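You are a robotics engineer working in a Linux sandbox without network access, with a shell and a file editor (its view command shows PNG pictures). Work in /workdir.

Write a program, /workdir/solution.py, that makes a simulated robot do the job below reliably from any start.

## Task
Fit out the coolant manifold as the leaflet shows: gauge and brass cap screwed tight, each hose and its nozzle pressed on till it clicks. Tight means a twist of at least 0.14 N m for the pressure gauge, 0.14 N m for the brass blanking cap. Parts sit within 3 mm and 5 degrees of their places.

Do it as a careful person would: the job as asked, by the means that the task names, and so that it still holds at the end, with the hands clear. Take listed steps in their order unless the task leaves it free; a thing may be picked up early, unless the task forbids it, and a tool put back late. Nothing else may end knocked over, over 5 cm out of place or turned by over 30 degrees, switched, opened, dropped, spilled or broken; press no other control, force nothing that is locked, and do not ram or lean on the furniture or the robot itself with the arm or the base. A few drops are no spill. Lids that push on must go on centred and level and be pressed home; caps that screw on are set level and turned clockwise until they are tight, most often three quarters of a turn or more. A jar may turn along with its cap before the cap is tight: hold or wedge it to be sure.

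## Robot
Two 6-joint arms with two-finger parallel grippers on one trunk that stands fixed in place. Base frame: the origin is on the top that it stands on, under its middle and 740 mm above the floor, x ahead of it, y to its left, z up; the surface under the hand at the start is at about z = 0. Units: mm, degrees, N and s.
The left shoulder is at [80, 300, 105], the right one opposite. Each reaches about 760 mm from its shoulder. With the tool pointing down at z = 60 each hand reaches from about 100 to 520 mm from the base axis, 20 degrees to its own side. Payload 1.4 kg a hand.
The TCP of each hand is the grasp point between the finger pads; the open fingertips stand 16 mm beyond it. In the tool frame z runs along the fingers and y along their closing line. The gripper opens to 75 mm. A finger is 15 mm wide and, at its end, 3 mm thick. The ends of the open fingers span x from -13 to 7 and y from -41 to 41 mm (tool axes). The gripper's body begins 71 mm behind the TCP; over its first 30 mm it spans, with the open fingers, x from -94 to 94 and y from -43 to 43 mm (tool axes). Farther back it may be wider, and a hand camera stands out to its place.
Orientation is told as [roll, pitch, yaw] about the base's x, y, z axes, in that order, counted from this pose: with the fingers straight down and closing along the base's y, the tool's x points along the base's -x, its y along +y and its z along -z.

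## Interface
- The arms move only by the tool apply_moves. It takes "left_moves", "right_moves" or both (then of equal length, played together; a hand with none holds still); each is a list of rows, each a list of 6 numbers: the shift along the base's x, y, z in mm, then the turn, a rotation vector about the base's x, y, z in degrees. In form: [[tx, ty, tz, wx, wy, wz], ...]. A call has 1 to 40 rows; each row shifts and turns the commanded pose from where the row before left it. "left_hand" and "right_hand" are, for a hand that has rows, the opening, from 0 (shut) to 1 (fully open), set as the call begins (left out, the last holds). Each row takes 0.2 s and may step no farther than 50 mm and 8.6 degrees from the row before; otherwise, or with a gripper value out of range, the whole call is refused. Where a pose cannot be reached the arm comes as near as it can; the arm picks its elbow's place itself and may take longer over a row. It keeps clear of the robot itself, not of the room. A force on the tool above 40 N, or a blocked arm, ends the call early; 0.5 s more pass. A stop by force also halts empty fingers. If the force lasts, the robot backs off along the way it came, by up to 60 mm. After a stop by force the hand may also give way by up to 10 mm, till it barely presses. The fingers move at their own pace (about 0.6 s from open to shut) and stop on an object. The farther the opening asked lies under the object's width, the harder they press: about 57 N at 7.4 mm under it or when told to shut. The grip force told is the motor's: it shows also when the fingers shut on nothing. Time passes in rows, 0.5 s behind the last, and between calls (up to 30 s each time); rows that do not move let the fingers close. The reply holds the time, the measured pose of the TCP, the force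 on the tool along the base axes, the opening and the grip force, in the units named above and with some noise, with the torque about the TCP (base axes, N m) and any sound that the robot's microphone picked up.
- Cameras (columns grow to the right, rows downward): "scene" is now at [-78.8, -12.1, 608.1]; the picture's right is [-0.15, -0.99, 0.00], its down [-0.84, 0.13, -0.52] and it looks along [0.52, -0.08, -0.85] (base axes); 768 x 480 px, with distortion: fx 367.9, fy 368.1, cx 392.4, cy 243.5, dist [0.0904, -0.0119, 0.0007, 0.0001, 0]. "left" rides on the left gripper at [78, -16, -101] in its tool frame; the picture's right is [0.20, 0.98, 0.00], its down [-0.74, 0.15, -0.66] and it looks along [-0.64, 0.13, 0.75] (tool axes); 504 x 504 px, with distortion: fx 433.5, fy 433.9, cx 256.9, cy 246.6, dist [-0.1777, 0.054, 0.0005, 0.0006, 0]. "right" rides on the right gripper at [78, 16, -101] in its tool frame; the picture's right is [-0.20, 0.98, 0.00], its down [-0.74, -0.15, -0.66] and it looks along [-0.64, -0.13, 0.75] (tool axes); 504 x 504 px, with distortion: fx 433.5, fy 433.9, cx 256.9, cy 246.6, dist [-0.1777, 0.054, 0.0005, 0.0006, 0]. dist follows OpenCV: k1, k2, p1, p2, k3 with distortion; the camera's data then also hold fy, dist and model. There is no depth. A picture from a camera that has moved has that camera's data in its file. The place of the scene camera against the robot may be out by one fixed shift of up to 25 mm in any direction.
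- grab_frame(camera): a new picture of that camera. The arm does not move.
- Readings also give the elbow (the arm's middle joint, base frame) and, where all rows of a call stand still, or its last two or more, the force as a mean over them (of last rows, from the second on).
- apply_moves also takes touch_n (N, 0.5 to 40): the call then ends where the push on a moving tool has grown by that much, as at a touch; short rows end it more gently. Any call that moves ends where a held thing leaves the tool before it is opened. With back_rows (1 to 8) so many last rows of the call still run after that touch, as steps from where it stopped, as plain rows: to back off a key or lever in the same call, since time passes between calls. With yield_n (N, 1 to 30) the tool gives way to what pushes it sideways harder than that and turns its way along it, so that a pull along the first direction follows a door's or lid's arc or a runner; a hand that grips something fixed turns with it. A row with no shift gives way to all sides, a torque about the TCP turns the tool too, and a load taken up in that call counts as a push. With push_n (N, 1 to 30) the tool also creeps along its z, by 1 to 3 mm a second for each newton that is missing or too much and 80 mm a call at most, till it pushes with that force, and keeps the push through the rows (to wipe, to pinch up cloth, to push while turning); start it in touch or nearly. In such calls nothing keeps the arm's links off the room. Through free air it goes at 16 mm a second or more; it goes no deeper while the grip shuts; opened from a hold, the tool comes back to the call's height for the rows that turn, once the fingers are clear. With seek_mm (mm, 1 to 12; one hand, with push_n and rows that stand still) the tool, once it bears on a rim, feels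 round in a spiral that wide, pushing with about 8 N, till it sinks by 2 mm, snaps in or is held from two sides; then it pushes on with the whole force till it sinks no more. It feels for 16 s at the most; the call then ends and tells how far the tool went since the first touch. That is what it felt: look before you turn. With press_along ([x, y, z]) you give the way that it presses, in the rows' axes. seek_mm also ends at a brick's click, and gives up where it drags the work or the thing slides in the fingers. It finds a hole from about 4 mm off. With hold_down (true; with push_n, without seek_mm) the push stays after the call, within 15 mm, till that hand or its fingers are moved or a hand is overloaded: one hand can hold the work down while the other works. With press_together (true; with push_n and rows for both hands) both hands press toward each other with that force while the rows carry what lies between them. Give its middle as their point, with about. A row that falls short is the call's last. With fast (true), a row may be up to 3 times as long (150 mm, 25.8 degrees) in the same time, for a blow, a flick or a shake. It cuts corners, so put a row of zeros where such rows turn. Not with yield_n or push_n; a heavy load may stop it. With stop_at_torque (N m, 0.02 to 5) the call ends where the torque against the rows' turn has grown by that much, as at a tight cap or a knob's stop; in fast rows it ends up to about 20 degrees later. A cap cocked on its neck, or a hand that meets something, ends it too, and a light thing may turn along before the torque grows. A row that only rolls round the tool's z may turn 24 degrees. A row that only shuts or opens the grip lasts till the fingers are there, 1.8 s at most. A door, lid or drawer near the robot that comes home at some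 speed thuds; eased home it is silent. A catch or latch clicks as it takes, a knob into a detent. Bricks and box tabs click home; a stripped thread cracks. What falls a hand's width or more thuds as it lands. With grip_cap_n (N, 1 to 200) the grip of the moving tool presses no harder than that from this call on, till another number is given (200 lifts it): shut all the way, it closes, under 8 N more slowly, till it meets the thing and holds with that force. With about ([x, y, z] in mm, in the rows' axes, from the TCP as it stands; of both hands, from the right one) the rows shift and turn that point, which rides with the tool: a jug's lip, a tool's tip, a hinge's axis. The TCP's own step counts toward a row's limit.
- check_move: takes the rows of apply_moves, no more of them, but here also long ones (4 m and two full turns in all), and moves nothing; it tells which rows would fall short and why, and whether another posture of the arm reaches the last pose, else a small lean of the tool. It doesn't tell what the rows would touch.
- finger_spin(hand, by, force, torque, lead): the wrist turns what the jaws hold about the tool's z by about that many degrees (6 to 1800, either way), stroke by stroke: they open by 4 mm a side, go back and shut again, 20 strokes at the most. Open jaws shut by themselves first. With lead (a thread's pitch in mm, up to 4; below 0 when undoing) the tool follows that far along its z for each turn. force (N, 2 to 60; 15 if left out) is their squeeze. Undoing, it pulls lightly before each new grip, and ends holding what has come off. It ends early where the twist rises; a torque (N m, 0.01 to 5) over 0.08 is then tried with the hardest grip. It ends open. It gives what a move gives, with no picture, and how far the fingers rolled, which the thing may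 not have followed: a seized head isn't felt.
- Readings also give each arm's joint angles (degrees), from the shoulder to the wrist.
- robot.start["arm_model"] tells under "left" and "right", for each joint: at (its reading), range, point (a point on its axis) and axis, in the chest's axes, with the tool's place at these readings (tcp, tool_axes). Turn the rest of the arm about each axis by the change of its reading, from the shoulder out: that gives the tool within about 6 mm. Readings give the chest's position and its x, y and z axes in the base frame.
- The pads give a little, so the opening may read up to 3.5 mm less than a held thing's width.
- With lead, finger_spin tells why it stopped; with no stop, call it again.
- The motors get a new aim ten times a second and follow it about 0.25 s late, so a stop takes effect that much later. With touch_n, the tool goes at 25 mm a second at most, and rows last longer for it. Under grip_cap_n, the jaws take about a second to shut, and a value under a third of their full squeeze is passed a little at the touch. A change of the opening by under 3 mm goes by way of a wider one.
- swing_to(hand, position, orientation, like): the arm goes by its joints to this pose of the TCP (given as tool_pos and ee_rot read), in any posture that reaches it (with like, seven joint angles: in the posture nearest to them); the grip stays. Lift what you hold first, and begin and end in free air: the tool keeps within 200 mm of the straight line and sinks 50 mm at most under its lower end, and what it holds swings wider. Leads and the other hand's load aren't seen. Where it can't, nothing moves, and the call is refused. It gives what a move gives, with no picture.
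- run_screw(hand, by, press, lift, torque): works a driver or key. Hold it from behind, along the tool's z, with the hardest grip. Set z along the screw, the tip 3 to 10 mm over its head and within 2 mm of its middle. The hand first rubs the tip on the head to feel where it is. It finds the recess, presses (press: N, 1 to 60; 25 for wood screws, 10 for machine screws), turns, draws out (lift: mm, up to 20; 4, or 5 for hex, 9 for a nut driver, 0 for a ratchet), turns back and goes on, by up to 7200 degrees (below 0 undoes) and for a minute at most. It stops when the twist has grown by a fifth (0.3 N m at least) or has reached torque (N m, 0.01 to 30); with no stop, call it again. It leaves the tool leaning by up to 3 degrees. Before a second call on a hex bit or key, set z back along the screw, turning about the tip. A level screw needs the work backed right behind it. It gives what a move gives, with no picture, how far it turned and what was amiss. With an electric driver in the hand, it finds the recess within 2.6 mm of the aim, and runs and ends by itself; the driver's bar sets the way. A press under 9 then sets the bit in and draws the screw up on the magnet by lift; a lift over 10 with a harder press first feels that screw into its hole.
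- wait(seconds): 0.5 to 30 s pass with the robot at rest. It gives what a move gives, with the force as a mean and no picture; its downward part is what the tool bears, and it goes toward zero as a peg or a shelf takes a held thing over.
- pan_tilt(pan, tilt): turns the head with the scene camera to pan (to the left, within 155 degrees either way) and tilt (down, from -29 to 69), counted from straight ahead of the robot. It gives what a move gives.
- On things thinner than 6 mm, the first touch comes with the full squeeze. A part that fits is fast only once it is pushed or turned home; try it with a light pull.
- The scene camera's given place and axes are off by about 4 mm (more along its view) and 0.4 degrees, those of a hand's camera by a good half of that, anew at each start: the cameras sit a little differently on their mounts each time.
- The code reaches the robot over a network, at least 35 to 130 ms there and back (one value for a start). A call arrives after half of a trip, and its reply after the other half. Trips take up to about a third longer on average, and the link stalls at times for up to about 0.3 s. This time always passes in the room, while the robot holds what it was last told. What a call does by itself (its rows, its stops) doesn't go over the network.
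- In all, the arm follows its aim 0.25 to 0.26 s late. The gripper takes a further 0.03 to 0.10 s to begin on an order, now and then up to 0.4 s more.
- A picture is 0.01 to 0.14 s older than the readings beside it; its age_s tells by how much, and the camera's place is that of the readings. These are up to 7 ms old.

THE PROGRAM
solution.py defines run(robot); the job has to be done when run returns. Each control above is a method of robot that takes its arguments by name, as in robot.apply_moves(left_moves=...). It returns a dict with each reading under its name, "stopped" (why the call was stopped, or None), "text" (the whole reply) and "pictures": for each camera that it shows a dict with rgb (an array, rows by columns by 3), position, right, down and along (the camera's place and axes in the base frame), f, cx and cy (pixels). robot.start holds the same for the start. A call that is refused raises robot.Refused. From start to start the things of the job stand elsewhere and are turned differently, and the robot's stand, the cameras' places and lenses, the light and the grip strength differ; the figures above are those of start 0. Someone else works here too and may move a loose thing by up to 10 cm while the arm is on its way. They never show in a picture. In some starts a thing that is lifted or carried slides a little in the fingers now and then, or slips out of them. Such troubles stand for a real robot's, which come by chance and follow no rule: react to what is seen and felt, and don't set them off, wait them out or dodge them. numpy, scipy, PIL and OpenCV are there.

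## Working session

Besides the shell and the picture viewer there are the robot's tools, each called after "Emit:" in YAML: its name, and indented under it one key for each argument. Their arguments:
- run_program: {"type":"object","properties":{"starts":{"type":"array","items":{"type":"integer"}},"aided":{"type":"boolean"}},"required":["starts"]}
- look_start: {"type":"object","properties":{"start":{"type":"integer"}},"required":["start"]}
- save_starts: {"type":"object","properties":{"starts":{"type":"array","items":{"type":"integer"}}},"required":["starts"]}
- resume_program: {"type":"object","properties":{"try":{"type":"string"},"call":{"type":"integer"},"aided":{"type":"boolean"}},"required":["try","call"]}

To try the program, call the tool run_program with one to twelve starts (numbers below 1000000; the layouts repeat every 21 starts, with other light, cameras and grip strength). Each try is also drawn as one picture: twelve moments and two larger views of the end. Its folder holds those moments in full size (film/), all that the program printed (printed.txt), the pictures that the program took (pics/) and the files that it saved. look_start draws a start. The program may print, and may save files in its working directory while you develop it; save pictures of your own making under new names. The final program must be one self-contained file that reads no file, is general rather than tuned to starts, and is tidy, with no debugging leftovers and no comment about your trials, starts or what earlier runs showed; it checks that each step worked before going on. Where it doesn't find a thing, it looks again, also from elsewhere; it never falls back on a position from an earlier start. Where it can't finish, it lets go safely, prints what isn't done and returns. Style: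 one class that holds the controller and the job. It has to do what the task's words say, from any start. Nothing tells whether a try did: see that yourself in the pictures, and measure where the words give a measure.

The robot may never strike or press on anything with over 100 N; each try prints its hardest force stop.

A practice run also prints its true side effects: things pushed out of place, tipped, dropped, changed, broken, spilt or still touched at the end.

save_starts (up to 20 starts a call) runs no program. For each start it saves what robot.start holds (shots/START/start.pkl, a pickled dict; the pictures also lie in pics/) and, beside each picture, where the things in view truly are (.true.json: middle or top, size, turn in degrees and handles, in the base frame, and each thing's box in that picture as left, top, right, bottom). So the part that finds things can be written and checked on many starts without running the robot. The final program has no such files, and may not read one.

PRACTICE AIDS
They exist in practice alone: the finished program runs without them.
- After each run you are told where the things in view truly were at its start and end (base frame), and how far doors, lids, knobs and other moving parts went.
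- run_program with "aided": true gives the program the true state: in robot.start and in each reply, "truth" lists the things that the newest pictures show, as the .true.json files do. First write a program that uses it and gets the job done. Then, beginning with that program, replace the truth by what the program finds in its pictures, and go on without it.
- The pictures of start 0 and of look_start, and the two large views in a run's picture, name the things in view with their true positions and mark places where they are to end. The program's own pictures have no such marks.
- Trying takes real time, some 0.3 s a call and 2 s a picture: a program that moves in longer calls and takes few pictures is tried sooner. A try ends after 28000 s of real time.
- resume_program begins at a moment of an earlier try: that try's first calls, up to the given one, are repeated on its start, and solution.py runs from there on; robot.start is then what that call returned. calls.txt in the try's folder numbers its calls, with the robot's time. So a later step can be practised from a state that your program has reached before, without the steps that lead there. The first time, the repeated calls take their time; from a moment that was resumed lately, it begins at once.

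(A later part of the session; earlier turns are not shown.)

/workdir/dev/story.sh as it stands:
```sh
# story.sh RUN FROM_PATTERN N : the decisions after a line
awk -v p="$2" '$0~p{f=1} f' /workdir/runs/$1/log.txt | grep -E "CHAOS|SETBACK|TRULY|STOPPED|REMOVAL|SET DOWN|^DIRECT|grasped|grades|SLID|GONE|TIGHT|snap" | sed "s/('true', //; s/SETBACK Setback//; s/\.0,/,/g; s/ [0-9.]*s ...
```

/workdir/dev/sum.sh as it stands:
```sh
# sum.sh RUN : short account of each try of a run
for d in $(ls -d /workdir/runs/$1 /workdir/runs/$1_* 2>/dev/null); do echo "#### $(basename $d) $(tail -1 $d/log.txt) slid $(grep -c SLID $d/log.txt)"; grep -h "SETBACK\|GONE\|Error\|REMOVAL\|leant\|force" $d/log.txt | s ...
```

```bash
cd /workdir; sh dev/sum.sh 040 2>&1 | head -80; sh dev/story.sh 040_start68 "SETBACK" 40 | head -150
```

```text
#### 040_start65 real time 927 cpu 71 MB 298 slid 0
turned 1080 1094
needle [0.2 0.1] [340, -220, 154], 0 shower [0.6 0.6] [340, -178, 122], 1 wide [1.1 0.7] [340, -262, 92], 1
The manifold is fitted out.
#### 040_start68 real time 2315 cpu 516 MB 298 slid 1
      1 ('the move was stopped: stopped in row 16 (right hand): the held thing left the tool; the commanded pose is now the measured one')
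      1 ('it is not to be found')
      1 REMOVAL BRAS~4(-215,-32|1.8) left 1 lean 49 h 13 to [-149.6   98.     0. ] cost 26 detour 100 8.3s
      1 ('no free way')
      1 REMOVAL BRAS~6(-213,-32|1.7) left 2 lean 55 h 13 to [-151.    82.5    0. ] cost 19 detour 62 29.3s
      1 ('no free way')
      1 REMOVAL BRAS(-215,-36|1.8) none 32.8s
      1 REMOVAL BRAS(-215,-36|1.8) none 29.2s
      1 REMOVAL SHOW(82,-134|1.9) right 16 lean 29 h 26 to [  37.  -306.4    0. ] cost 5 detour 100 13.0s
      1 REMOVAL BRAS~3(-216,-33|1.7) left 1 lean 48 h 13 to [-159.2   85.6    0. ] cost 25 detour 29 30.1s
      1 ('no free way')
      1 REMOVAL BRAS~5(-212,-32|1.7) left 4 lean 54 h 13 to [-144.3   75.5    0. ] cost 16 detour 62 23.3s
      1 ('no free way')
      1 REMOVAL BRAS(-216,-36|1.8) none 22.0s
turned 1082
needle [0.4 0.2] [290, -220, 154], 0 shower [0.  0.3] [290, -178, 122], 0 wide [ 0.2 -0. ] [290, -262, 92], 0
Not done: brass blanking cap not fitted
#### 040_start77 real time 939 cpu 74 MB 290 slid 0
turned 1081 1086
needle [1.2 0.1] [340, -220, 154], 0 shower [0.7 1. ] [340, -178, 122], 1 wide [1.4 0.3] [340, -262, 92], 0
The manifold is fitted out.
#### 040_start81 real time 1019 cpu 94 MB 298 slid 0
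      1 ('it is not where it was')
      1 REMOVAL BRAS(-203,-52|1.8) right 11 lean -13 h 11 to [-187.3   85.1    0. ] cost 4 detour 100 7.7s
turned 1080 1083
needle [0.6 0.7] [340, -220, 154], 1 shower [0.2 0.8] [340, -178, 122], 1 wide [0.6 0.2] [340, -262, 92], 0
The manifold is fitted out.
#### 040_start84 real time 863 cpu 62 MB 280 slid 1
turned 1082 1090
needle [0.4 0.4] [340, -220, 154], 0 shower [-1.1 -0.1] [340, -178, 122], 1 wide [0.6 0.5] [340, -262, 92], 1
The manifold is fitted out.
#### 040_start85 real time 1058 cpu 97 MB 296 slid 0
      1 ('it slipped out of the fingers')
      1 REMOVAL MEDI~97(-16,142|1.6) right 1 lean -58 h 58 to [-181.8 -241.7    0. ] cost 26 detour 100 15.1s
      1 ('no free way')
turned 1077 1081
needle [0.8 0.2] [340, -220, 154], 1 shower [-0.1  0.5] [340, -178, 122], 0 wide [ 1.4 -0.3] [340, -262, 92], 1
The manifold is fitted out.
#### 040_start86 real time 963 cpu 76 MB 303 slid 0
      1 ('it is not where it was')
turned 1080 1092
needle [-0.1 -0.3] [340, -220, 154], 0 shower [-0.   0.5] [340, -178, 122], 0 wide [1.  0.7] [340, -262, 92], 1
The manifold is fitted out.
#### 040_start87 real time 892 cpu 71 MB 302 slid 0
turned 1077 1096
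needle [0.6 0.3] [340, -220, 154], 1 shower [0.8 0.6] [340, -178, 122], 1 wide [0.1 0.6] [340, -262, 92], 0
The manifold is fitted out.
#### 040_start88 real time 992 cpu 85 MB 297 slid 0
      1 REMOVAL PRES(170,289|1.9) right 16 lean 28 h 25 to [ -60.5 -314.6    0. ] cost 4 detour 100 8.2s
turned 1081 1088
needle [ 0.2 -0.1] [290, -220, 154], 0 shower [-0.2  0.7] [290, -178, 122], 1 wide [ 0.6 -0.2] [290, -262, 92], 0
The manifold is fitted out.
#### 040_start89 real time 915 cpu 72 MB 251 slid 0
turned 1080 1085
needle [1.9 0.3] [290, -220, 154], 1 shower [0.6 0.7] [290, -178, 122], 0 wide [0.3 0.2] [290, -262, 92], 1
The manifold is fitted out.
#### 040_start90 real time 960 cpu 94 MB 292 slid 0
      1 ('the move was stopped: stopped in row 8 (right hand): the held thing left the tool; the commanded pose is now the measured one')
      1 REMOVAL WIDE~97(-63,-123|1.9) right 4 lean 65 h 10 to [-160.  -285.1    0. ] cost 16 detour 100 16.8s
turned 1080 1087
needle [ 0.4 -0.2] [340, -220, 154], 0 shower [-0.5 -0.6] [340, -178, 122], 1 wide [0.2 0.7] [340, -262, 92], 1
The manifold is fitted out.
#### 040_start91 real time 885 cpu 77 MB 295 slid 0
      1 REMOVAL BRAS~31(-81,-216|1.8) right 16 lean 0 h 10 to [ -76.1 -316.8    0. ] cost 8 detour 100 8.2s
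turned 1080 1091
needle [0.  0.1] [290, -220, 154], 0 shower [-0.1 -0.2] [290, -178, 122], 0 wide [-0.1  0.2] [290, -262, 92], 0
The manifold is fitted out.
('the move was stopped:  16 (right hand): the held thing left the tool
('it is not to be found')
DIRECT BRAS~4(-215,-32|1.8) 0 cost 100.0 
REMOVAL BRAS~4(-215,-32|1.8) left 1 lean 49 h 13 to [-149.6   98.     0. ] cost 26 detour 100
('no free way')
DIRECT BRAS~6(-213,-32|1.7) 0 cost 100.0 
REMOVAL BRAS~6(-213,-32|1.7) left 2 lean 55 h 13 to [-151.    82.5    0. ] cost 19 detour 62
('no free way')
DIRECT BRAS(-215,-36|1.8) 0 cost 100.0 
REMOVAL BRAS(-215,-36|1.8) none
DIRECT BRAS(-215,-36|1.8) 0 cost 100.0 
REMOVAL BRAS(-215,-36|1.8) none
REMOVAL SHOW(82,-134|1.9) right 16 lean 29 h 26 to [  37.  -306.4    0. ] cost 5 detour 100
   grades share 0.94 match 0.92 shown 1.00 fill 0.86 |
   grades share 0.86 match 0.85 shown 1.00 fill 0.71 |
   grasped lean 29 h 26
SET DOWN SHOW(40,-309|1.5)
DIRECT BRAS~3(-216,-33|1.7) 0 cost 100.0 
REMOVAL BRAS~3(-216,-33|1.7) left 1 lean 48 h 13 to [-159.2   85.6    0. ] cost 25 detour 29
('no free way')
DIRECT BRAS~5(-212,-32|1.7) 0 cost 100.0 
REMOVAL BRAS~5(-212,-32|1.7) left 4 lean 54 h 13 to [-144.3   75.5    0. ] cost 16 detour 62
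('no free way')
DIRECT BRAS(-216,-36|1.8) 0 cost 100.0 
REMOVAL BRAS(-216,-36|1.8) none
REMOVAL sweep BRAS(-216,-36|1.8) left 26 to [-115.6  -36.1    8.4]
('no free way')
DIRECT BRAS~76(-216,-30|1.5) 0 cost 100.0 
REMOVAL BRAS~76(-216,-30|1.5) left 3 lean -29 h 15 to [-155.8   86.3    0. ] cost 23 detour 30
('no free way')
DIRECT BRAS~3(-215,-31|1.8) 0 cost 100.0 
REMOVAL BRAS~3(-215,-31|1.8) left 1 lean 48 h 13 to [-159.9   86.3    0. ] cost 21 detour 40
('no free way')
DIRECT BRAS~3(-215,-31|1.8) 0 cost 100.0 
REMOVAL BRAS~3(-215,-31|1.8) left 2 lean 50 h 13 to [-156.5   86.3    0. ] cost 33 detour 100
('no free way')
DIRECT BRAS~6(-213,-31|1.8) 0 cost 100.0 
REMOVAL BRAS~6(-213,-31|1.8) left 4 lean 55 h 13 to [-140.8   72.9    0. ] cost 16 detour 62
('no free way')
DIRECT BRAS~4(-215,-33|1.8) 0 cost 100.0 
```

```bash
cd /workdir; cat dev/src/j_job.py
```

```text
# ---------------------------------------------------------------- the job

PARKED = np.array([0., -30, -5, 45, 0, 0])
DRAWN_IN = np.array([0., -25, 5, 84, 0, 0])
STILL, DOWN = np.zeros((40, 6)), [0, 0, -1]
TURNS = np.arange(0., 360, 10)
BARRED = 100.
SHUT = 1.5  # fingers no wider apart than this hold nothing
LEANS = np.vstack([0 * Z, *(angle * circle(angle // 2 + 2) for angle in range(8, 41, 8))])
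SLIPS = np.array([[x, 0, z, 0, tilt, 0.] for x, z, tilt in
                  ((0, 0, 0), (0, 6, 0), (0, -5, 0), (5, 3, 0), (-5, 0, 0), (0, 0, 10), (0, 0, -10))])
TIGHT = .42  # N m: the 0.14 that is asked for, with room for the friction in the reading


class Setback(Exception):
    """A step did not work out; the part is looked for and tried again."""


def tool_rotation(heading, tilt, spin=0.):
    """Fingers tilted from straight down towards a heading, the camera on the low side unless spun."""
    heading, tilt, spin = (np.asarray(angle, float)[..., None] for angle in (heading, tilt, spin))
    return turn(heading * Z) @ turn(-tilt * Y) @ turn(spin * Z) @ TOOL_DOWN


def opening_for(part):
    return 2 * part.radius + 18


def seeking(attempt):
    """After two misses, the tool feels round for the seat, ever wider."""
    return {"seek_mm": 3 * attempt - 1} if attempt > 1 else {}


def seated(part):
    return Bag(part=part, pose=frame(position=part.seat), stands=True, sure=True)


def standing(part, place):
    return Bag(part=part, pose=frame(position=place), stands=True, sure=True, looks=[], score=1.5, match=.75, sight=-Z)


def resting_pose(part, rotation, spot):
    """The part turned like this, touching the bench, with its middle over a spot."""
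    axis = rotation[..., 2]
    foot = part.foot[angle_between(axis, Z).round().astype(int)]
    return frame(rotation, spot - axis * [1, 1, 0] * part.height / 2 + foot[..., None] * Z)


def lying(part, pose):
    return Bag(**{**vars(standing(part, Z)), "pose": pose, "stands": False})


def best_first(options, cost):
    """The options that are not barred, the cheapest first."""
    return options[np.argsort(cost)[:(cost < BARRED).sum()]]


def lifted(tool):
    return shifted(tool @ frame(position=-25 * Z), 15 * Z)


def raised(tool):
    return shifted(tool, 35 * Z)


def standoff(part, grip):
    """How far back from a grip the fingertips are well clear of the part."""
    return 32 + np.clip(part.height - grip[..., 2, 3], 0, 35) * abs(grip[..., 2, 2])


def way_in(part, pose, grip, away):
    """The tool's poses on its way to a grip on a part, and then away with the part."""
    tool, back = pose @ grip, standoff(part, grip)[..., None] * Z
    return np.stack([tool @ frame(position=-share * back) for share in (1, .6, .25, 0)] + [away(tool)], -3)


class Job:
    def __init__(self, robot):
        self.robot, self.reading = robot, robot.start
        self.random = np.random.default_rng(0)
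        self.arms = [make_arm(robot.start, side) for side in ("left", "right")]
        self.main = None
        self.scene_stand = None
        self.covered, self.strewn, self.bare, self.paper, self.seen = np.zeros((5, *MAP_CELLS.shape[:2]), bool)
        self.clutter, self.slant = {}, None
        self.loose, self.fitted = [], []
        self.failed_grips, self.failed_searches = [], []
        self.head = np.array(robot.start["head pan, tilt"], float)
        self.troubles = Setback, robot.Refused, ValueError, IndexError, cv2.error

    # ------------------------------------------------------------ readings

    def joints(self, arm):
        return backward(arm, inverse(arm.root) @ read_pose(self.reading, arm.side))

    def tool(self, arm):
        return true_tool(arm, self.joints(arm), arm.calibration)

    def opening(self, arm):
        return self.reading[arm.side + "_opening"]

    def force(self, arm):
        return arm.stand[:3, :3] @ self.reading[arm.side + "_contact_force"]

    def is_fitted(self, part):
        return any(thing.part.name == part.name for thing in self.fitted)

    def other(self, arm):
        return self.arms[arm is self.arms[0]]

    # ------------------------------------------------------------ room

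    def hand(self, arm):
        """The hand and what it holds, in the tool's frame."""
        balls = hand_balls(arm, self.opening(arm))
        return np.vstack([balls, moved(arm.held.pose, part_balls(arm.held.part))]) if arm.held else balls

    def links(self, arm):
        return moved(placed_root(arm), link_balls(arm, self.joints(arm)))

    def body(self, arm):
        return np.vstack([self.links(arm), moved(self.tool(arm), self.hand(arm))])

    def trunk(self, arm):
        return moved(placed_root(arm) @ inverse(arm.root), TRUNK)

    def things_gaps(self, low, high):
        """The gaps to clutter that may be harmless, to the bench, and to each other thing.

        The balls that are only among the high ones are not checked against low things.
        """
        doubtful = [prism_gap(on_map(self.clutter[height], low), low, height) for height in (LOW, FOREIGN)]
        gaps = [np.minimum(*doubtful), (high[..., 2] - high[..., 3]).min(-1)]
        feet = high[..., :2] - (high[..., 2].clip(0, 240) * on_map(self.slant, high))[..., None] * [1, 0]
        gaps += [prism_gap(on_map(self.clutter[height], feet), high, height) for height in (BULKY, TALL)]
        gaps += [np.min([block_gap(low, *block) for block in MANIFOLD_BLOCKS], 0)]
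        return gaps + [part_gap(high, thing) for thing in self.loose + self.fitted]

    def gaps(self, arm, joints, hand):
        """For each posture: the gaps to all things, and to the robot itself."""
        links = link_balls(arm, joints).astype(np.float32)
        own = own_gap(moved(forward(arm, joints)[0], hand).astype(np.float32), links)
        hand = moved(true_tool(arm, joints, arm.calibration), hand).astype(np.float32)
        both = np.concatenate([hand, moved(placed_root(arm), links[..., 5:, :]).astype(np.float32)], -2)
        others = np.vstack([self.trunk(arm), self.links(self.other(arm))]).astype(np.float32)
        return np.stack(self.things_gaps(hand, both) + [own + 8, ball_gap(both[..., ::2, :], others) - 5], -1)

    # ------------------------------------------------------------ moving

    def act(self, arm, rows, opening=None, **options):
        """Plays rows, in calls of at most 40, till they end or one is stopped."""
        if opening is not None:
            options[arm.side + "_hand"] = float(np.clip(opening / 75, 0, 1))
        for first in range(0, len(rows), 40):
            options[arm.side + "_moves"] = np.round(rows[first:first + 40], 3).tolist()
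            self.reading = self.robot.apply_moves(**options)
            on, off = (self.reading["text"].partition("heard:")[2].rfind(sound) for sound in ("snap", "pop"))
            if arm.held and on != off:
                arm.held.clicked = on > off
            if self.reading["stopped"]:
                break
        return self.reading["stopped"]

    def rows_along(self, arm, path, pace=35., count=None):
        """Even rows from where the arm is through a path of joint angles."""
        path = np.vstack([self.joints(arm), path])
        fine = np.linspace(path[:-1], path[1:], 12, axis=1).reshape(-1, 6)
        poses = forward(arm, fine)[0]
        steps = step_between(poses[:-1], poses[1:])
        done = np.r_[0, np.cumsum(np.maximum(length(steps[:, :3]), 5 * length(steps[:, 3:])))]
        marks = np.linspace(0, done[-1], (count or int(done[-1] / pace) + 1) + 1)
        poses = forward(arm, np.stack([np.interp(marks, done, column) for column in fine.T], -1))[0]
        return step_between(poses[:-1], poses[1:])

    def is_allowed(self, arm, path):
        rows = self.rows_along(arm, path, count=40)
        return "short" not in self.robot.check_move(**{arm.side + "_moves": rows.tolist()})["text"]

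    def ranked_paths(self, arm, vias, goal):
        """Joint paths by pairs of postures and their costs, the cheapest first: short, clear, and low with a part in hand."""
        start, hand = self.joints(arm), self.hand(arm)
        least = np.minimum(self.gaps(arm, np.array([start, goal]), hand).min(0) - 2, 15)
        vias = vias[(joint_room(arm, vias) > 3).all(1) & (link_ends(arm, vias)[..., 3].real > 60).all(1)]
        corners = np.concatenate([np.tile(start, (len(vias), 1, 1)), vias, np.tile(goal, (len(vias), 1, 1))], 1)
        paths = np.linspace(corners[:, :-1], corners[:, 1:], 12, axis=2).reshape(len(corners), 36, 6)
        gaps = self.gaps(arm, paths, hand)
        dread = 20 * (ramp(gaps, 50, 0) ** 3).sum(-1) + bool(arm.held) * true_tool(arm, paths, arm.calibration)[..., 2, 3] / 30
        clash = np.maximum(least - gaps, 0)[..., 1:].max(1).sum(1)
        cost = (abs(np.diff(paths, axis=1)).max(-1) * (1 + dread[:, 1:])).sum(1) + 1e4 * (clash > 0) + 100 * clash
        return corners[np.argsort(cost), 1:], np.sort(cost)

    def route(self, arm, goal, onward):
        """The best of some raised joint paths that keeps well clear of everything; or None."""
        start = self.joints(arm)
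        for spread in (.6, 1.3):
            lift = self.random.normal([0, -18, -12, 0, 0, 0], [7, 12, 14, 14, 6, 6], (40, 2, 6)) * spread
            lift[::2, 1] = lift[::2, 0]
            lift[:8] *= np.linspace(0, .5, 8)[:, None, None]
            vias = start + (goal - start) * np.sort(self.random.uniform(0, 1, (40, 2, 1)), 1) + lift
            paths, cost = self.ranked_paths(arm, vias, goal)
            for scatter in (4, 3, 2) if arm.held and len(paths) else ():
                vias = np.tile(paths[:8, :2], (5, 1, 1))
                vias[8:] += self.random.normal(0, scatter, vias[8:].shape)
                paths, cost = self.ranked_paths(arm, vias, goal)
            for path in paths[cost < 1e4][:3]:
                if self.is_allowed(arm, np.vstack([path, onward])):
                    return path
        return None

    def travel(self, arm, goals):
        """Goes to the first of these postures that can be reached, and tells which that was.

        A goal may list further postures, which the arm must then be able to go on to.
        """
        for index, goal in enumerate(goals[:12]):
            goal = np.atleast_2d(goal)
            path = self.route(arm, goal[0], goal[1:])
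            if path is not None:
                if self.act(arm, np.vstack([self.rows_along(arm, path, 20 if arm.held else 35), STILL[:2]])):
                    raise Setback("the move was stopped: " + self.reading["stopped"])
                return index
        raise Setback("no free way")

    def glide(self, arm, pose, pace=20., still=0, **options):
        """Moves the tool straight to a pose."""
        start = self.tool(arm)
        path = joints_for(arm, nudged(start, step_between(start, pose) * np.linspace(.2, 1, 5)[:, None]))
        if joint_room(arm, path).min() < -20:
            raise Setback("out of reach")
        return self.act(arm, np.vstack([self.rows_along(arm, path, pace), np.zeros((still, 6))]), **options)

    def settle(self, arm, pose, within=.7):
        """The soft arm stops short of its aim, so the rest is asked for again, with less insistence each time."""
        for slack in (1, 1.2, 1.5, 2, 2.5):
            if length(step_between(self.tool(arm), pose) * [1, 1, 1, .5, .5, .5]) < within * slack:
                return
            if self.glide(arm, pose) or length(self.force(arm)) > 15:
                break
        if length(step_between(self.tool(arm), pose)) > 5:
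            raise Setback("the hand does not get to its place")

    def park(self, arm, heading=0):
        posture = PARKED + heading * np.eye(6)[0]
        if abs(self.joints(arm) - posture).max() > 10:
            self.travel(arm, [posture])

    # ------------------------------------------------------------ looking

    def veil_known(self, view, things, but=None):
        """Marks what the robot and these parts hide."""
        balls = [moved(thing.pose, part_balls(thing.part)) for thing in things if thing.sure and thing is not but]
        veil(view, np.vstack([view.robot, *balls]) + [0, 0, 0, 1])

    def turn_head(self, angles):
        if abs(angles - self.reading["head pan, tilt"]).max() > 2:
            self.reading = self.robot.pan_tilt(pan=float(angles[0]), tilt=float(angles[1]))

    def scene_view(self):
        picture = self.robot.grab_frame(camera="scene")["pictures"]["scene"]
        told = read_camera(picture)
        view = make_view(picture, told)
        first = self.scene_stand is None
        if first:
            manifold = find_manifold(view)
            if manifold is None:
                return None
            self.scene_stand = inverse(manifold)
        view.pose = self.scene_stand @ told
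        if first:
            weight = np.diag(np.array([20, 20, 15, .3, .3, 2]) ** -2.)
            view.pose = fit_edges(view, manifold_edges, inverse, view.pose, weight, (5, 3, 2, 2)).pose
            self.scene_stand = view.pose @ inverse(told)
            manifold = inverse(self.scene_stand)
            manifold = frame(turn(turn_of(manifold[:3, :3]) * Z), manifold[:3, 3] * [1, 1, 0])
            for arm in self.arms:
                arm.stand = inverse(manifold) @ arm.root
            self.main = min(self.arms, key=lambda arm: length(arm.stand[:2, 3]))
        view.robot = np.vstack([*map(self.body, self.arms), self.trunk(self.main)]) + [0, 0, 0, 12]
        return view

    def map_bench(self, view, close=False):
        """Notes what covers the bench, but for the job's parts. Close views only mend the map of low things."""
        self.veil_known(view, self.fitted)
        view.depth[manifold_mask(view, MANIFOLD_BLOCKS)] = 0
        cells = np.concatenate([MAP_CELLS, 0 * MAP_CELLS[..., :1]], -1)
        pixels = project(view, cells)
        depth = sample(view.depth, pixels, -FAR)
        shown, covered = depth > .99 * FAR, sample(view.maps["bench"], pixels) < .3
        own = sample(cv2.dilate(view.maps["blue"] + view.maps["warm"], np.ones((5, 5))), pixels) > .3
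        if close:
            shown &= length(cells - view.pose[:3, 3] - 190 * view.pose[:3, 2]) < 170
        else:
            self.bare |= shown & ~covered
            self.covered = np.where(shown, covered & ~(self.bare & own), self.covered) & (abs(MAP_CELLS) > [45, 145]).any(-1)
            self.paper |= shown & (sample(view.maps["white"], pixels) > .4)
            self.seen |= depth >= 0
            self.clutter = bulk_maps(self.covered, ~self.seen)
            self.slant = slant_map(self.clutter[BULKY], self.paper)
        self.strewn = np.where(shown, covered & ~own, self.strewn)
        self.clutter[LOW] = distance_map(cv2.medianBlur(self.strewn.astype(np.uint8), 3) > 0)

    def parts_in(self, view, close):
        """The loose parts that a picture shows clear of the manifold and the clutter."""
        self.veil_known(view, self.fitted)
        floor = floor_of(view, 15)
        room = np.min([on_map(self.clutter[height], floor) for height in (BULKY, TALL)], 0)
        allowed = (room > -8) & (length(floor - view.pose[:3, 3]) < (420 if close else 1100))
        found = []
        for family, parts in FAMILIES.items():
            upright = any(thing.sure and thing.part is GAUGE for thing in self.loose + found)
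            parts = [part for part in parts if not self.is_fitted(part) and not (upright and part is FALLEN_GAUGE)]
            if parts:
                new = find_parts(view, family, parts, allowed, close, self.loose)
                found += [thing for thing in new if all(apart(thing, old) > 30 for old in found if old.stands)]
        return found

    def hand_view(self, arm):
        """A picture from the hand, placed by the manifold where enough of that shows."""
        picture = self.robot.grab_frame(camera=arm.side)["pictures"][arm.side]
        joints = backward(arm, inverse(arm.root) @ read_camera(picture) @ inverse(arm.mount))
        pose, slopes = camera_slopes(arm, joints, arm.calibration)
        view = make_view(picture, pose)
        own = self.hand(arm)
        view.robot = moved(pose @ inverse(true_mount(arm, arm.calibration)), own)
        self.veil_known(view, self.fitted + self.loose)
        doubt = slopes @ arm.doubt @ slopes.T + np.diag(PICTURE_SPREAD ** 2)
        span = min(100, 8 * np.sqrt(doubt[:3, :3].trace() / 4 + doubt[3:, 3:].trace() * 4))
        reaches, start = ((12, 8, 5, 3, 2, 2), aim_at_manifold(view, span)) if span > 20 else ((6, 4, 3, 2, 2), None)
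        fit = fit_edges(view, manifold_edges, inverse, pose, np.linalg.inv(doubt), reaches, start)
        view.placed = fit.good > (60 if arm.sights else 130) and fit.share > (.45 if arm.sights else .6)
        if view.placed:
            arm.sights.append((joints, fit.pose, loosened(2 * fit.weight, PICTURE_SPREAD)))
            calibrate(arm, 3)
            view.pose = fit.pose
        view.tool = view.pose @ inverse(true_mount(arm, arm.calibration))
        view.robot = np.vstack([moved(view.tool, own), self.links(self.other(arm))[:10]])
        view.drift = view.tool @ inverse(self.tool(arm))
        return view

    def viewpoints(self, arm, target, nearest, farthest, room=30):
        """Clear postures that show a point beside the fingers, with their lines of sight."""
        *angles, distance = self.random.uniform([-180, -30, -45, nearest], [180, 50, 45, farthest], (3000, 4)).T
        rotation = tool_rotation(*angles)
        sight = rotation @ unit(arm.mount[:3, 2] + .35 * Z) * distance[:, None]
        joints = joints_for(arm, frame(rotation, target - sight - rotation @ arm.mount[:3, 3]))
        usable = np.flatnonzero((joint_room(arm, joints) > 5) & (sight[:, 2] < -.4 * distance))[:500]
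        usable = usable[self.gaps(arm, joints[usable], self.hand(arm)).min(-1) > room]
        return joints[usable], sight[usable]

    def learn_arm(self, arm):
        """Calibrates an arm by looking at the manifold: first as a whole, then from the most telling places."""
        for attempt in range(12):
            if len(arm.sights) >= 6:
                return
            self.park(self.other(arm))
            target = np.array([0, self.random.uniform(-40, 40) * bool(arm.sights), 30])
            joints, sight = self.viewpoints(arm, target, *((190, 260, 30) if arm.sights else (320, 380, 50)))
            if not len(joints):
                continue
            cost = angle_between(sight, np.array([.65, 0, -.75])) + self.random.uniform(0, 5 * attempt + 1, len(sight))
            if arm.sights:
                slopes = camera_slopes(arm, joints, arm.calibration)[1] / PICTURE_SPREAD[:, None]
                gain = np.linalg.slogdet(np.eye(6) + slopes @ arm.doubt @ slopes.transpose(0, 2, 1))[1]
                cost = np.maximum(cost - 20 - 10 * len(arm.sights), 0) / 3 - gain
            with suppress(Setback):
                self.travel(arm, joints[np.argsort(cost)])
                self.hand_view(arm)
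        if len(arm.sights) < 3:
            raise Setback(f"the {arm.side} hand's camera does not find the manifold")

    def begin(self):
        """Lifts the arms out of the way, finds the manifold and calibrates the arm that is nearer to it."""
        for arm in self.arms:
            drawn_in = DRAWN_IN + self.joints(arm) * [1, 0, 0, 0, 0, 0]
            self.act(arm, self.rows_along(arm, [drawn_in, PARKED]), opening=50)
        for self.head in [self.head, *np.array([[pan, 55.] for pan in (-30, 30, 0, -60, 60)])]:
            self.turn_head(self.head)
            view = self.scene_view()
            if view:
                self.map_bench(view)
                self.learn_arm(self.main)
                return True
        raise Setback("the manifold is not in sight")
```

```bash
cd /workdir; cat dev/src/k_job.py | head -330
```

```text
    # ------------------------------------------------------------ keeping track of the loose parts

    def known(self, part):
        return next((thing for thing in self.loose if thing.sure and thing.part.name == part.name), None)

    def forget(self, *things):
        self.loose = [thing for thing in self.loose if not any(thing is gone for gone in things)]

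    def note(self, found):
        """Takes in what a picture showed. A colour whose parts are all known leaves no room for guesses."""
        for new in sorted(found, key=lambda thing: -thing.score):
            rival = self.known(new.part)
            if new.sure and rival and apart(new, rival) > 25:
                min(new, rival, key=lambda thing: thing.score).sure = False
            near = [old for old in self.loose
                    if apart(new, old) < (15 if old.sure and new.sure and old is not rival else 25)]
            if all(new.sure and (old is rival or not old.sure or old.score < new.score) for old in near):
                new.looks = max([new.looks] + [old.looks for old in near], key=len)
                self.forget(*near)
                self.loose.append(new)
        self.forget(*(thing for thing in self.loose if is_nut(thing, self.loose)))
        for parts in FAMILIES.values():
            if all(self.known(part) or self.is_fitted(part) for part in parts):
                self.forget(*(old for old in self.loose if not old.sure and old.part.colour == parts[0].colour))

    def survey(self, heading=0, pan=0):
        """Looks over the bench from the head. A part that is not where it was is no longer sure."""
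        self.park(self.other(self.main))
        self.park(self.main, heading)
        self.turn_head(self.head + [pan, 0])
        view = self.scene_view()
        self.map_bench(view)
        found = self.parts_in(view, False)
        view.depth[manifold_mask(view, MANIFOLD_BLOCKS)] = 0
        for thing in self.loose:
            thing.looks = thing.looks * (not thing.sure)
            if thing.sure and in_sight(view, middle_of(thing) + 15 * circle(4)).all():
                thing.sure = any(apart(thing, new) < 30 for new in found)
        self.note(found)

    def look_at(self, point, earlier=(), towards=None):
        """Takes a close look at a point, past the things round it, and from a new side or the one asked for."""
        for arm, back in product((self.main, self.other(self.main)), (0, 70)):
            joints, sight = self.viewpoints(arm, point, 180 + back, 260 + back)
            if len(joints):
                break
        else:
            raise Setback("no hand can look there")
        self.park(self.other(arm))
        if not arm.sights:
            self.learn_arm(arm)
            return self.look_at(point, earlier, towards)
        side = unit(sight * [1, 1, 0])
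        cost = 6 * abs(unit(sight)[:, 2] + .72) + length(joints - self.joints(arm)) / 150
        cost += sum(3 * ramp(angle_between(side, before), 70, 0) for before in earlier)
        cost += 0 if towards is None else angle_between(side, towards) / 5
        blockers = [middle_of(thing) for thing in self.loose + self.fitted] + [[0, y, 0] for y in range(-120, 121, 40)]
        for offset in (np.array(blockers) - point) * [1, 1, 0]:
            cost += 2 * ramp(length(np.cross(side, offset)), 35, 15) * (20 < length(offset) < 85)
        order = np.argsort(cost)
        side = side[order[self.travel(arm, joints[order])]]
        view = self.hand_view(arm)
        self.map_bench(view, True)
        view.side, view.found = side, self.parts_in(view, True)
        for new in view.found:
            new.sure = new.sure or any(agree(new, old) for old in self.loose)
        return view

    def inspect(self, thing):
        """Looks at a thing closely; it is forgotten if nothing like it shows there."""
        earlier, thing.looks = thing.looks, thing.looks + [Z]
        view = self.look_at(middle_of(thing), earlier)
        alike = [new for new in view.found if apart(new, thing) < 45]
        if alike or in_sight(view, middle_of(thing)[None]).all():
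            self.forget(thing)
        for new in alike:
            new.looks = earlier + [view.side]
        self.note(view.found)

    def hiding_places(self):
        """Where a part may be that the head does not see: by the arm's foot, behind the manifold, anywhere."""
        by_foot = sorted(self.main.stand[:3, 3] * [1, 1, 0] + 110 * circle(5), key=length)
        rest = [(x, y, 0) for x in (-80, 160, -200) for y in (-100, 100, -240, 240)]
        return np.array([*by_foot[:3], *((50, y, 0) for y in (-140, 0, 140)), *by_foot[3:], *rest]) + 15 * Z

    def search_seat(self, part):
        """A part that slipped from the fingers may have stayed on its seat, where it is not yet fast."""
        if not part.base or self.is_fitted(part.base):
            views = [self.look_at(part.seat + 15 * Z, towards=turn(angle * Z) @ X) for angle in (30, -30)]
            share, pose = self.presence(seated(part), views)
            if share > .6:
                self.loose.append(standing(part, part.seat))
                self.loose[-1].pose, self.loose[-1].stands, self.loose[-1].looks = shifted(pose, 4 * Z), False, [Z]

    def search_at(self, place):
        self.note(self.look_at(place).found)

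    def locate(self, part):
        """Finds a part, and has a fresh close look at it and at whatever is only guessed at nearby."""
        self.survey()
        places = [(self.search_at, place) for place in self.hiding_places()]
        searches = [(self.survey, 50), (self.survey, -50), *places[:6], (self.search_seat, part),
                    (self.survey, 0, 45), (self.survey, 0, -45), *places[6:]]
        reach = WORKPLACE - 30
        for _ in range(60):
            thing = self.known(part)
            if thing:
                ends = np.array([middle_of(thing), part.seat])[:, :2]
                doubts = [other for other in self.loose if not other.looks and (
                    other is thing or not other.sure and length(ends - middle_of(other)[:2]).min() < 110)]
                if not doubts:
                    return thing
            else:
                doubts = [guess for guess in self.loose if not guess.sure and guess.part.colour == part.colour
                          and len(guess.looks) < 3 and length(middle_of(guess)) < reach]
            with suppress(Setback):
                if doubts:
                    self.inspect(min(doubts, key=lambda it: (len(it.looks), it.part is not part, -it.match)))
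                elif searches:
                    search, *arguments = searches.pop(0)
                    reach += 10
                    search(*arguments)
                else:
                    break
        self.failed_searches.append(part.name)
        raise Setback("it is not to be found")

    # ------------------------------------------------------------ choosing how to take and to put

    def strain(self, arm, poses, opening, tips=True):
        """What each series of tool poses costs in closeness to things and to the joints' ends."""
        joints, hand = joints_for(arm, poses), hand_balls(arm, opening) * [1, 1, 1, 1.15]
        room = joint_room(arm, joints).min(-1)
        cost = np.full(room.shape, np.inf)
        usable = (room > 3) & (abs(np.diff(joints, axis=-2)) < 60).all((-1, -2))
        if usable.any():
            gaps = self.gaps(arm, joints[usable], hand[tips | (hand[:, 2] < -15)]).min(-2)
            clash = np.maximum(.5 - gaps[:, 1:], 0).sum(-1)
            cost[usable] = (12 * ramp(gaps[:, 0], 5, -5) ** 2 + 3 * ramp(gaps[:, 1], 5, 0) ** 2
                            + 12 * (ramp(gaps[:, 2:], 16, 0) ** 3).sum(-1) + 3 * ramp(room[usable], 20, 0) ** 2
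                            + BARRED * (clash > 0) + 4 * clash)
            sight = moved(poses[usable][:, 3], ball_chain(arm.mount[:3, 3], PINCH, 6, 12)[2:9])
            blind = [part_gap(sight, thing) for thing in self.loose + self.fitted] + [block_gap(sight, *MANIFOLD_BLOCKS[0])]
            cost[usable] += 4 * ramp(np.array(blind), 6, -4).sum(0)
        return cost

    def takings(self, arm, thing, leans, heights):
        """Grips on a part and their costs: the best of each side and lean, narrowed down in a few rounds."""
        part, tilt = thing.part, angle_between(thing.pose[:3, 2], Z)
        low, high = np.array([[-200, leans[0], heights[0], -4], [200, leans[1], heights[1], 4]])
        tried = self.random.uniform(low, high, (6000, 4))
        for spread in (1, .5, 0):
            heading, lean, height, short = tried.T
            short = np.maximum(short, 0)
            grips = frame(tool_rotation(heading, lean), np.outer(height, Z)) @ frame(position=-PINCH - np.outer(short, Z))
            tools = thing.pose @ grips
            likely = np.flatnonzero((tools[:, 2, 2] < -.45) & (abs(tools[:, 2, 1]) < .5)
                                    & (joint_room(arm, joints_for(arm, tools)) > 3))[:400]
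            cost = (((lean - 28 * (not part.threaded)) / 22) ** 2).clip(max=6) + .3 * short + 40 * tools[:, 2, 1] ** 2
            cost += part.threaded * (tilt > 25) * np.maximum(abs(lean) - tilt + 45, 0) / 3
            cost += sum(12 * (length(step_between(failed, tools)) < 30) for failed in self.failed_grips)
            cost = cost[likely] + self.strain(arm, way_in(part, thing.pose, grips[likely], lifted), opening_for(part))
            order = np.argsort(cost)
            kinds = np.round(tried[likely[order], :2] / [25, 12])
            order = order[np.sort(np.unique(kinds, axis=0, return_index=True)[1])[:40]]
            if not spread or not len(order):
                break
            tried = np.tile(tried[likely[order]], (20, 1))
            tried[len(order):] += self.random.normal(0, spread, tried[len(order):].shape) * [8, 5, 3, 2]
            tried = tried.clip(low, high)
        order = order[cost[order] < BARRED]
        return grips[likely[order]], cost[order]

    def seatings(self, arm, part, grips):
        """The part's poses on its seat, and what each of them costs with each grip."""
        poses = frame(turn(np.outer(TURNS, Z)), part.seat)
        return poses, self.strain(arm, way_in(part, poses, grips[:, None], raised), opening_for(part))

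    def restings(self, arm, part, grip, berth):
        """Poses in which the part may be let go on a berth, and their costs: least if it will stand."""
        tilts = np.arange(-180, 180, 6)
        rotations = turn(np.outer(tilts, unit(grip[:3, 1] * [1, 1, 0])))
        rest = part.falls_to[abs(tilts)]
        tipping = np.where(rest > 0, 45, np.sum(part.falls_to == 0))
        cost = 14 * ((abs(tilts) - rest) / tipping) ** 2 + berth.detour * (rest > 0) + 30 * (rest > 170)
        usable = ((rotations @ grip[:3, 2])[:, 2] < -.33) & (part.falls_to[(abs(tilts) * 1.15).clip(max=180).astype(int)] == rest)
        chosen = best_first(np.arange(len(tilts)), cost + BARRED * ~usable)[:6]
        poses = resting_pose(part, turn(np.outer(TURNS[::2], Z)) @ rotations[chosen, None], berth.spot)
        askew = (1 - unit(poses[..., :3, 2] * [1, 1, 0]) @ berth.along) * (rest[chosen, None] > 0)
        cost = cost[chosen, None] + 25 * askew + self.strain(arm, way_in(part, poses, grip, raised), opening_for(part))
        return poses.reshape(-1, 4, 4), cost.ravel()

    def stroke(self, arm, part, grip):
        """The longest clear clockwise turn of the hand over the part's nipple, as its first and last angle."""
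        free = self.seatings(arm, part, grip[None])[1][0] < 9
        runs = np.array([np.cumprod(np.roll(free, -i)).sum() for i in range(len(free))])
        last = TURNS[runs.argmax()]
        return last + (runs.max() - 1) * (TURNS[1] - TURNS[0]), last

    @contextmanager
    def at_turn_of(self, thing, there=True):
        """Has the bench and the manifold as they will be when it is this part's turn."""
        loose, fitted = self.loose, self.fitted
        earlier = list(takewhile(lambda part: part.name != thing.part.name, PARTS))
        self.fitted = fitted + [seated(part) for part in earlier if not self.is_fitted(part)]
        self.loose = [thing] * there + [other for other in loose if not other.sure
                                        or other.part.name != thing.part.name and not self.is_fitted(other.part)]
        try:
            yield
        finally:
            self.loose, self.fitted = loose, fitted

    def direct(self, thing):
        """The grips with which the main arm can take a part straight to its seat, and the least cost."""
        part = thing.part
        if part.threaded and thing.pose[2, 2] < .99:
            return [], BARRED
        with self.at_turn_of(thing):
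            grips, cost = self.takings(self.main, thing, (0, 0) if part.threaded else (-85, 85), part.hold)
            if len(grips) and part.threaded:
                cost += BARRED * (np.subtract(*self.stroke(self.main, part, grips[0])) < 40)
            elif len(grips):
                cost += self.seatings(self.main, part, grips)[1].min(1) + 45 * has_fallen(thing)
        return best_first(grips, cost), cost.min(initial=BARRED)

    def berths(self, place):
        """A few bare spots where the main arm works well, not far from a place, and how a part is best laid there."""
        spots = self.random.uniform([-300, -350, 0], [200, 350, 0], (2000, 3))
        outward = (spots - self.main.stand[:3, 3]) * [1, 1, 0]
        room = np.min([on_map(self.clutter[LOW], spots), on_map(self.clutter[BULKY], spots) - 60,
                       on_map(self.clutter[TALL], spots) - 90, length(np.maximum(abs(spots) - [60, 145, 0], 0)),
                       length(spots - self.trunk(self.main)[0, :3]) - 130,
                       *(length((spots - middle_of(other))[:, :2]) - 25 for other in self.loose)], 0)
        cost = 300 * ramp(room, 70, 30) + 3 * np.maximum(abs(length(outward) - 270) - 80, 0) + length(spots - place) / 3
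        cost += 1e4 * (room < 25)
        for _ in range(4):
            best = cost.argmin()
            cost += 1e4 * (length(spots - spots[best]) < 60)
            yield Bag(spot=spots[best], along=unit(np.cross(Z, outward[best])), onward=0, detour=30)

    def shift(self, arm, thing, berths):
        """The arm's cheapest way to put a part on one of these berths, with the cost of going on from there."""
        part, best = thing.part, Bag(cost=np.inf)
        holds = {"blue": [(part.hold[0], part.height - 14)], "orange": [part.hold, (part.height - 9, part.height - 4)]}
        for heights in holds.get(part.colour, [part.hold]):
            grips, cost = self.takings(arm, thing, (-180, 180) if has_fallen(thing) else (-60, 66), heights)
            for berth in berths if len(grips) else ():
                total = cost[:16] + [self.restings(arm, part, grip, berth)[1].min(initial=BARRED) for grip in grips[:16]]
                if total.min() + berth.onward < best.cost - 3:
                    best = Bag(do=self.relocate, arm=arm, thing=thing, grips=best_first(grips[:16], total), berth=berth,
                               cost=total.min() + berth.onward)
        return best

    def lay_for_standing(self, part, berth, berths):
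        """The berth with the better way round to lay a part on it, and what it then costs to stand it up elsewhere."""
        others, ways = [Bag(**{**vars(other), "detour": BARRED}) for other in berths if other is not berth], []
        for along in (berth.along, -berth.along):
            thing = lying(part, resting_pose(part, swing(X, along) @ turn(part.falls_to[90] * Y), berth.spot))
            with self.at_turn_of(thing):
                cost = self.shift(self.main, thing, others).cost
            ways.append(Bag(spot=berth.spot, along=along, onward=0, detour=12 + min(cost, 50)))
        return min(ways, key=lambda way: way.detour)

    def removal(self, thing, limit):
        """A way to put a part on a handier spot that costs less than the limit; or None.

        A part that cannot be stood there at once is first laid so that it can be stood up next.
        """
        berths, best = list(self.berths(middle_of(thing))), None
        for berth in berths:
            berth.onward, berth.detour = self.direct(standing(thing.part, berth.spot))[1], BARRED
        for lay in (False, True):
            if lay and limit > (20 if has_fallen(thing) else 60):
                berths = [self.lay_for_standing(thing.part, berth, berths) for berth in berths]
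            elif lay:
                break
            for arm in (self.main, self.other(self.main)):
                move = self.shift(arm, thing, berths)
                if move.cost < limit:
                    best, limit = move, move.cost - 18
        return best

    def pushes(self, arm, thing, shift):
        """Series of tool poses in which the shut fingers come down behind a part and shift it, and their costs.

        Where there is no room behind it, the fingertips feel their way onto its far shoulder.
        """
        part, way, axis = thing.part, unit(shift), thing.pose[:3, 2]
        *angles, gap, height = self.random.uniform([-180, -30, -110, -3, 4], [180, 55, 110, 14, 10], (3000, 5)).T
        behind = abs(way @ axis) * part.height / 2 + length(np.cross(way, axis)) * part.radius + gap
        tips = middle_of(thing) * [1, 1, 0] - np.outer(behind, way) + np.outer(height, Z)
        steps = np.array([45 * Z, 20 * Z, 0 * Z, shift / 2, shift, shift + 45 * Z])
        poses = frame(tool_rotation(*angles)[:, None], tips[:, None] + steps) @ frame(position=-FINGERTIP * Z)
        likely = np.flatnonzero(joint_room(arm, joints_for(arm, poses[:, 2])) > 3)[:300]
        poses, gap = poses[likely], gap[likely]
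        feeling = self.strain(arm, poses, 0, tips=False) + 4 * abs(gap) + 30 * (poses[:, 2, :3, 2] @ way).clip(max=0) ** 2 + 25
        return poses, np.minimum(self.strain(arm, poses, 0) + abs(gap - 11) / 2, feeling)

    def sweep(self, thing):
        """A way to push a part that no hand can grip to where one can, or at least nearer; or None."""
        part, best, limit = thing.part, None, 1.5 * BARRED
        for shift in np.vstack([45 * circle(8), 100 * circle(8)]):
            trail = moved(shifted(thing.pose, np.outer([0, .2, .6, 1], shift)), part_balls(part))
            with self.at_turn_of(thing, there=False):
                gaps = np.array(self.things_gaps(trail, trail)[2:] + [on_map(self.clutter[LOW], trail).min(-1) - 6])
                if (gaps < np.minimum(gaps[:, :1] - 1, 1)).any():
                    continue
                ways = [(arm, *self.pushes(arm, thing, shift)) for arm in self.arms]
            arm, poses, cost = min(ways, key=lambda way: way[2].min(initial=BARRED))
            pushed = lying(part, shifted(thing.pose, shift))
            far = length(middle_of(pushed) - self.main.stand[:3, 3])
            total = cost.min(initial=BARRED) + max(far - 300, 0) / 12 + 30 * ramp(gaps[:, -1].min(), 30, 0)
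            if total < limit and (cost < BARRED).any():
                with self.at_turn_of(pushed):
                    total += min(self.takings(each, pushed, (-180, 180), part.hold)[1].min(initial=45) for each in self.arms)
                if total < limit:
                    best, limit = Bag(do=self.rake, arm=arm, thing=thing, poses=best_first(poses, cost), pushed=pushed), total
        return best

    def clearing(self, thing):
        """A move that frees a part which no hand can grip: of a loose part round it or its seat, or a push; or None."""
        loose, ends, ranks = self.loose, np.array([middle_of(thing), thing.part.seat]), []
        for other in loose:
            distance = length(ends - middle_of(other)).min()
            if other.sure and other is not thing and distance < 130:
                self.loose = [it for it in loose if it is not other]
                ranks.append((self.direct(thing)[1] >= BARRED and not self.removal(thing, BARRED), distance, other))
                self.loose = loose
        for doubtful, _, other in sorted(ranks, key=lambda rank: rank[:2]):
```

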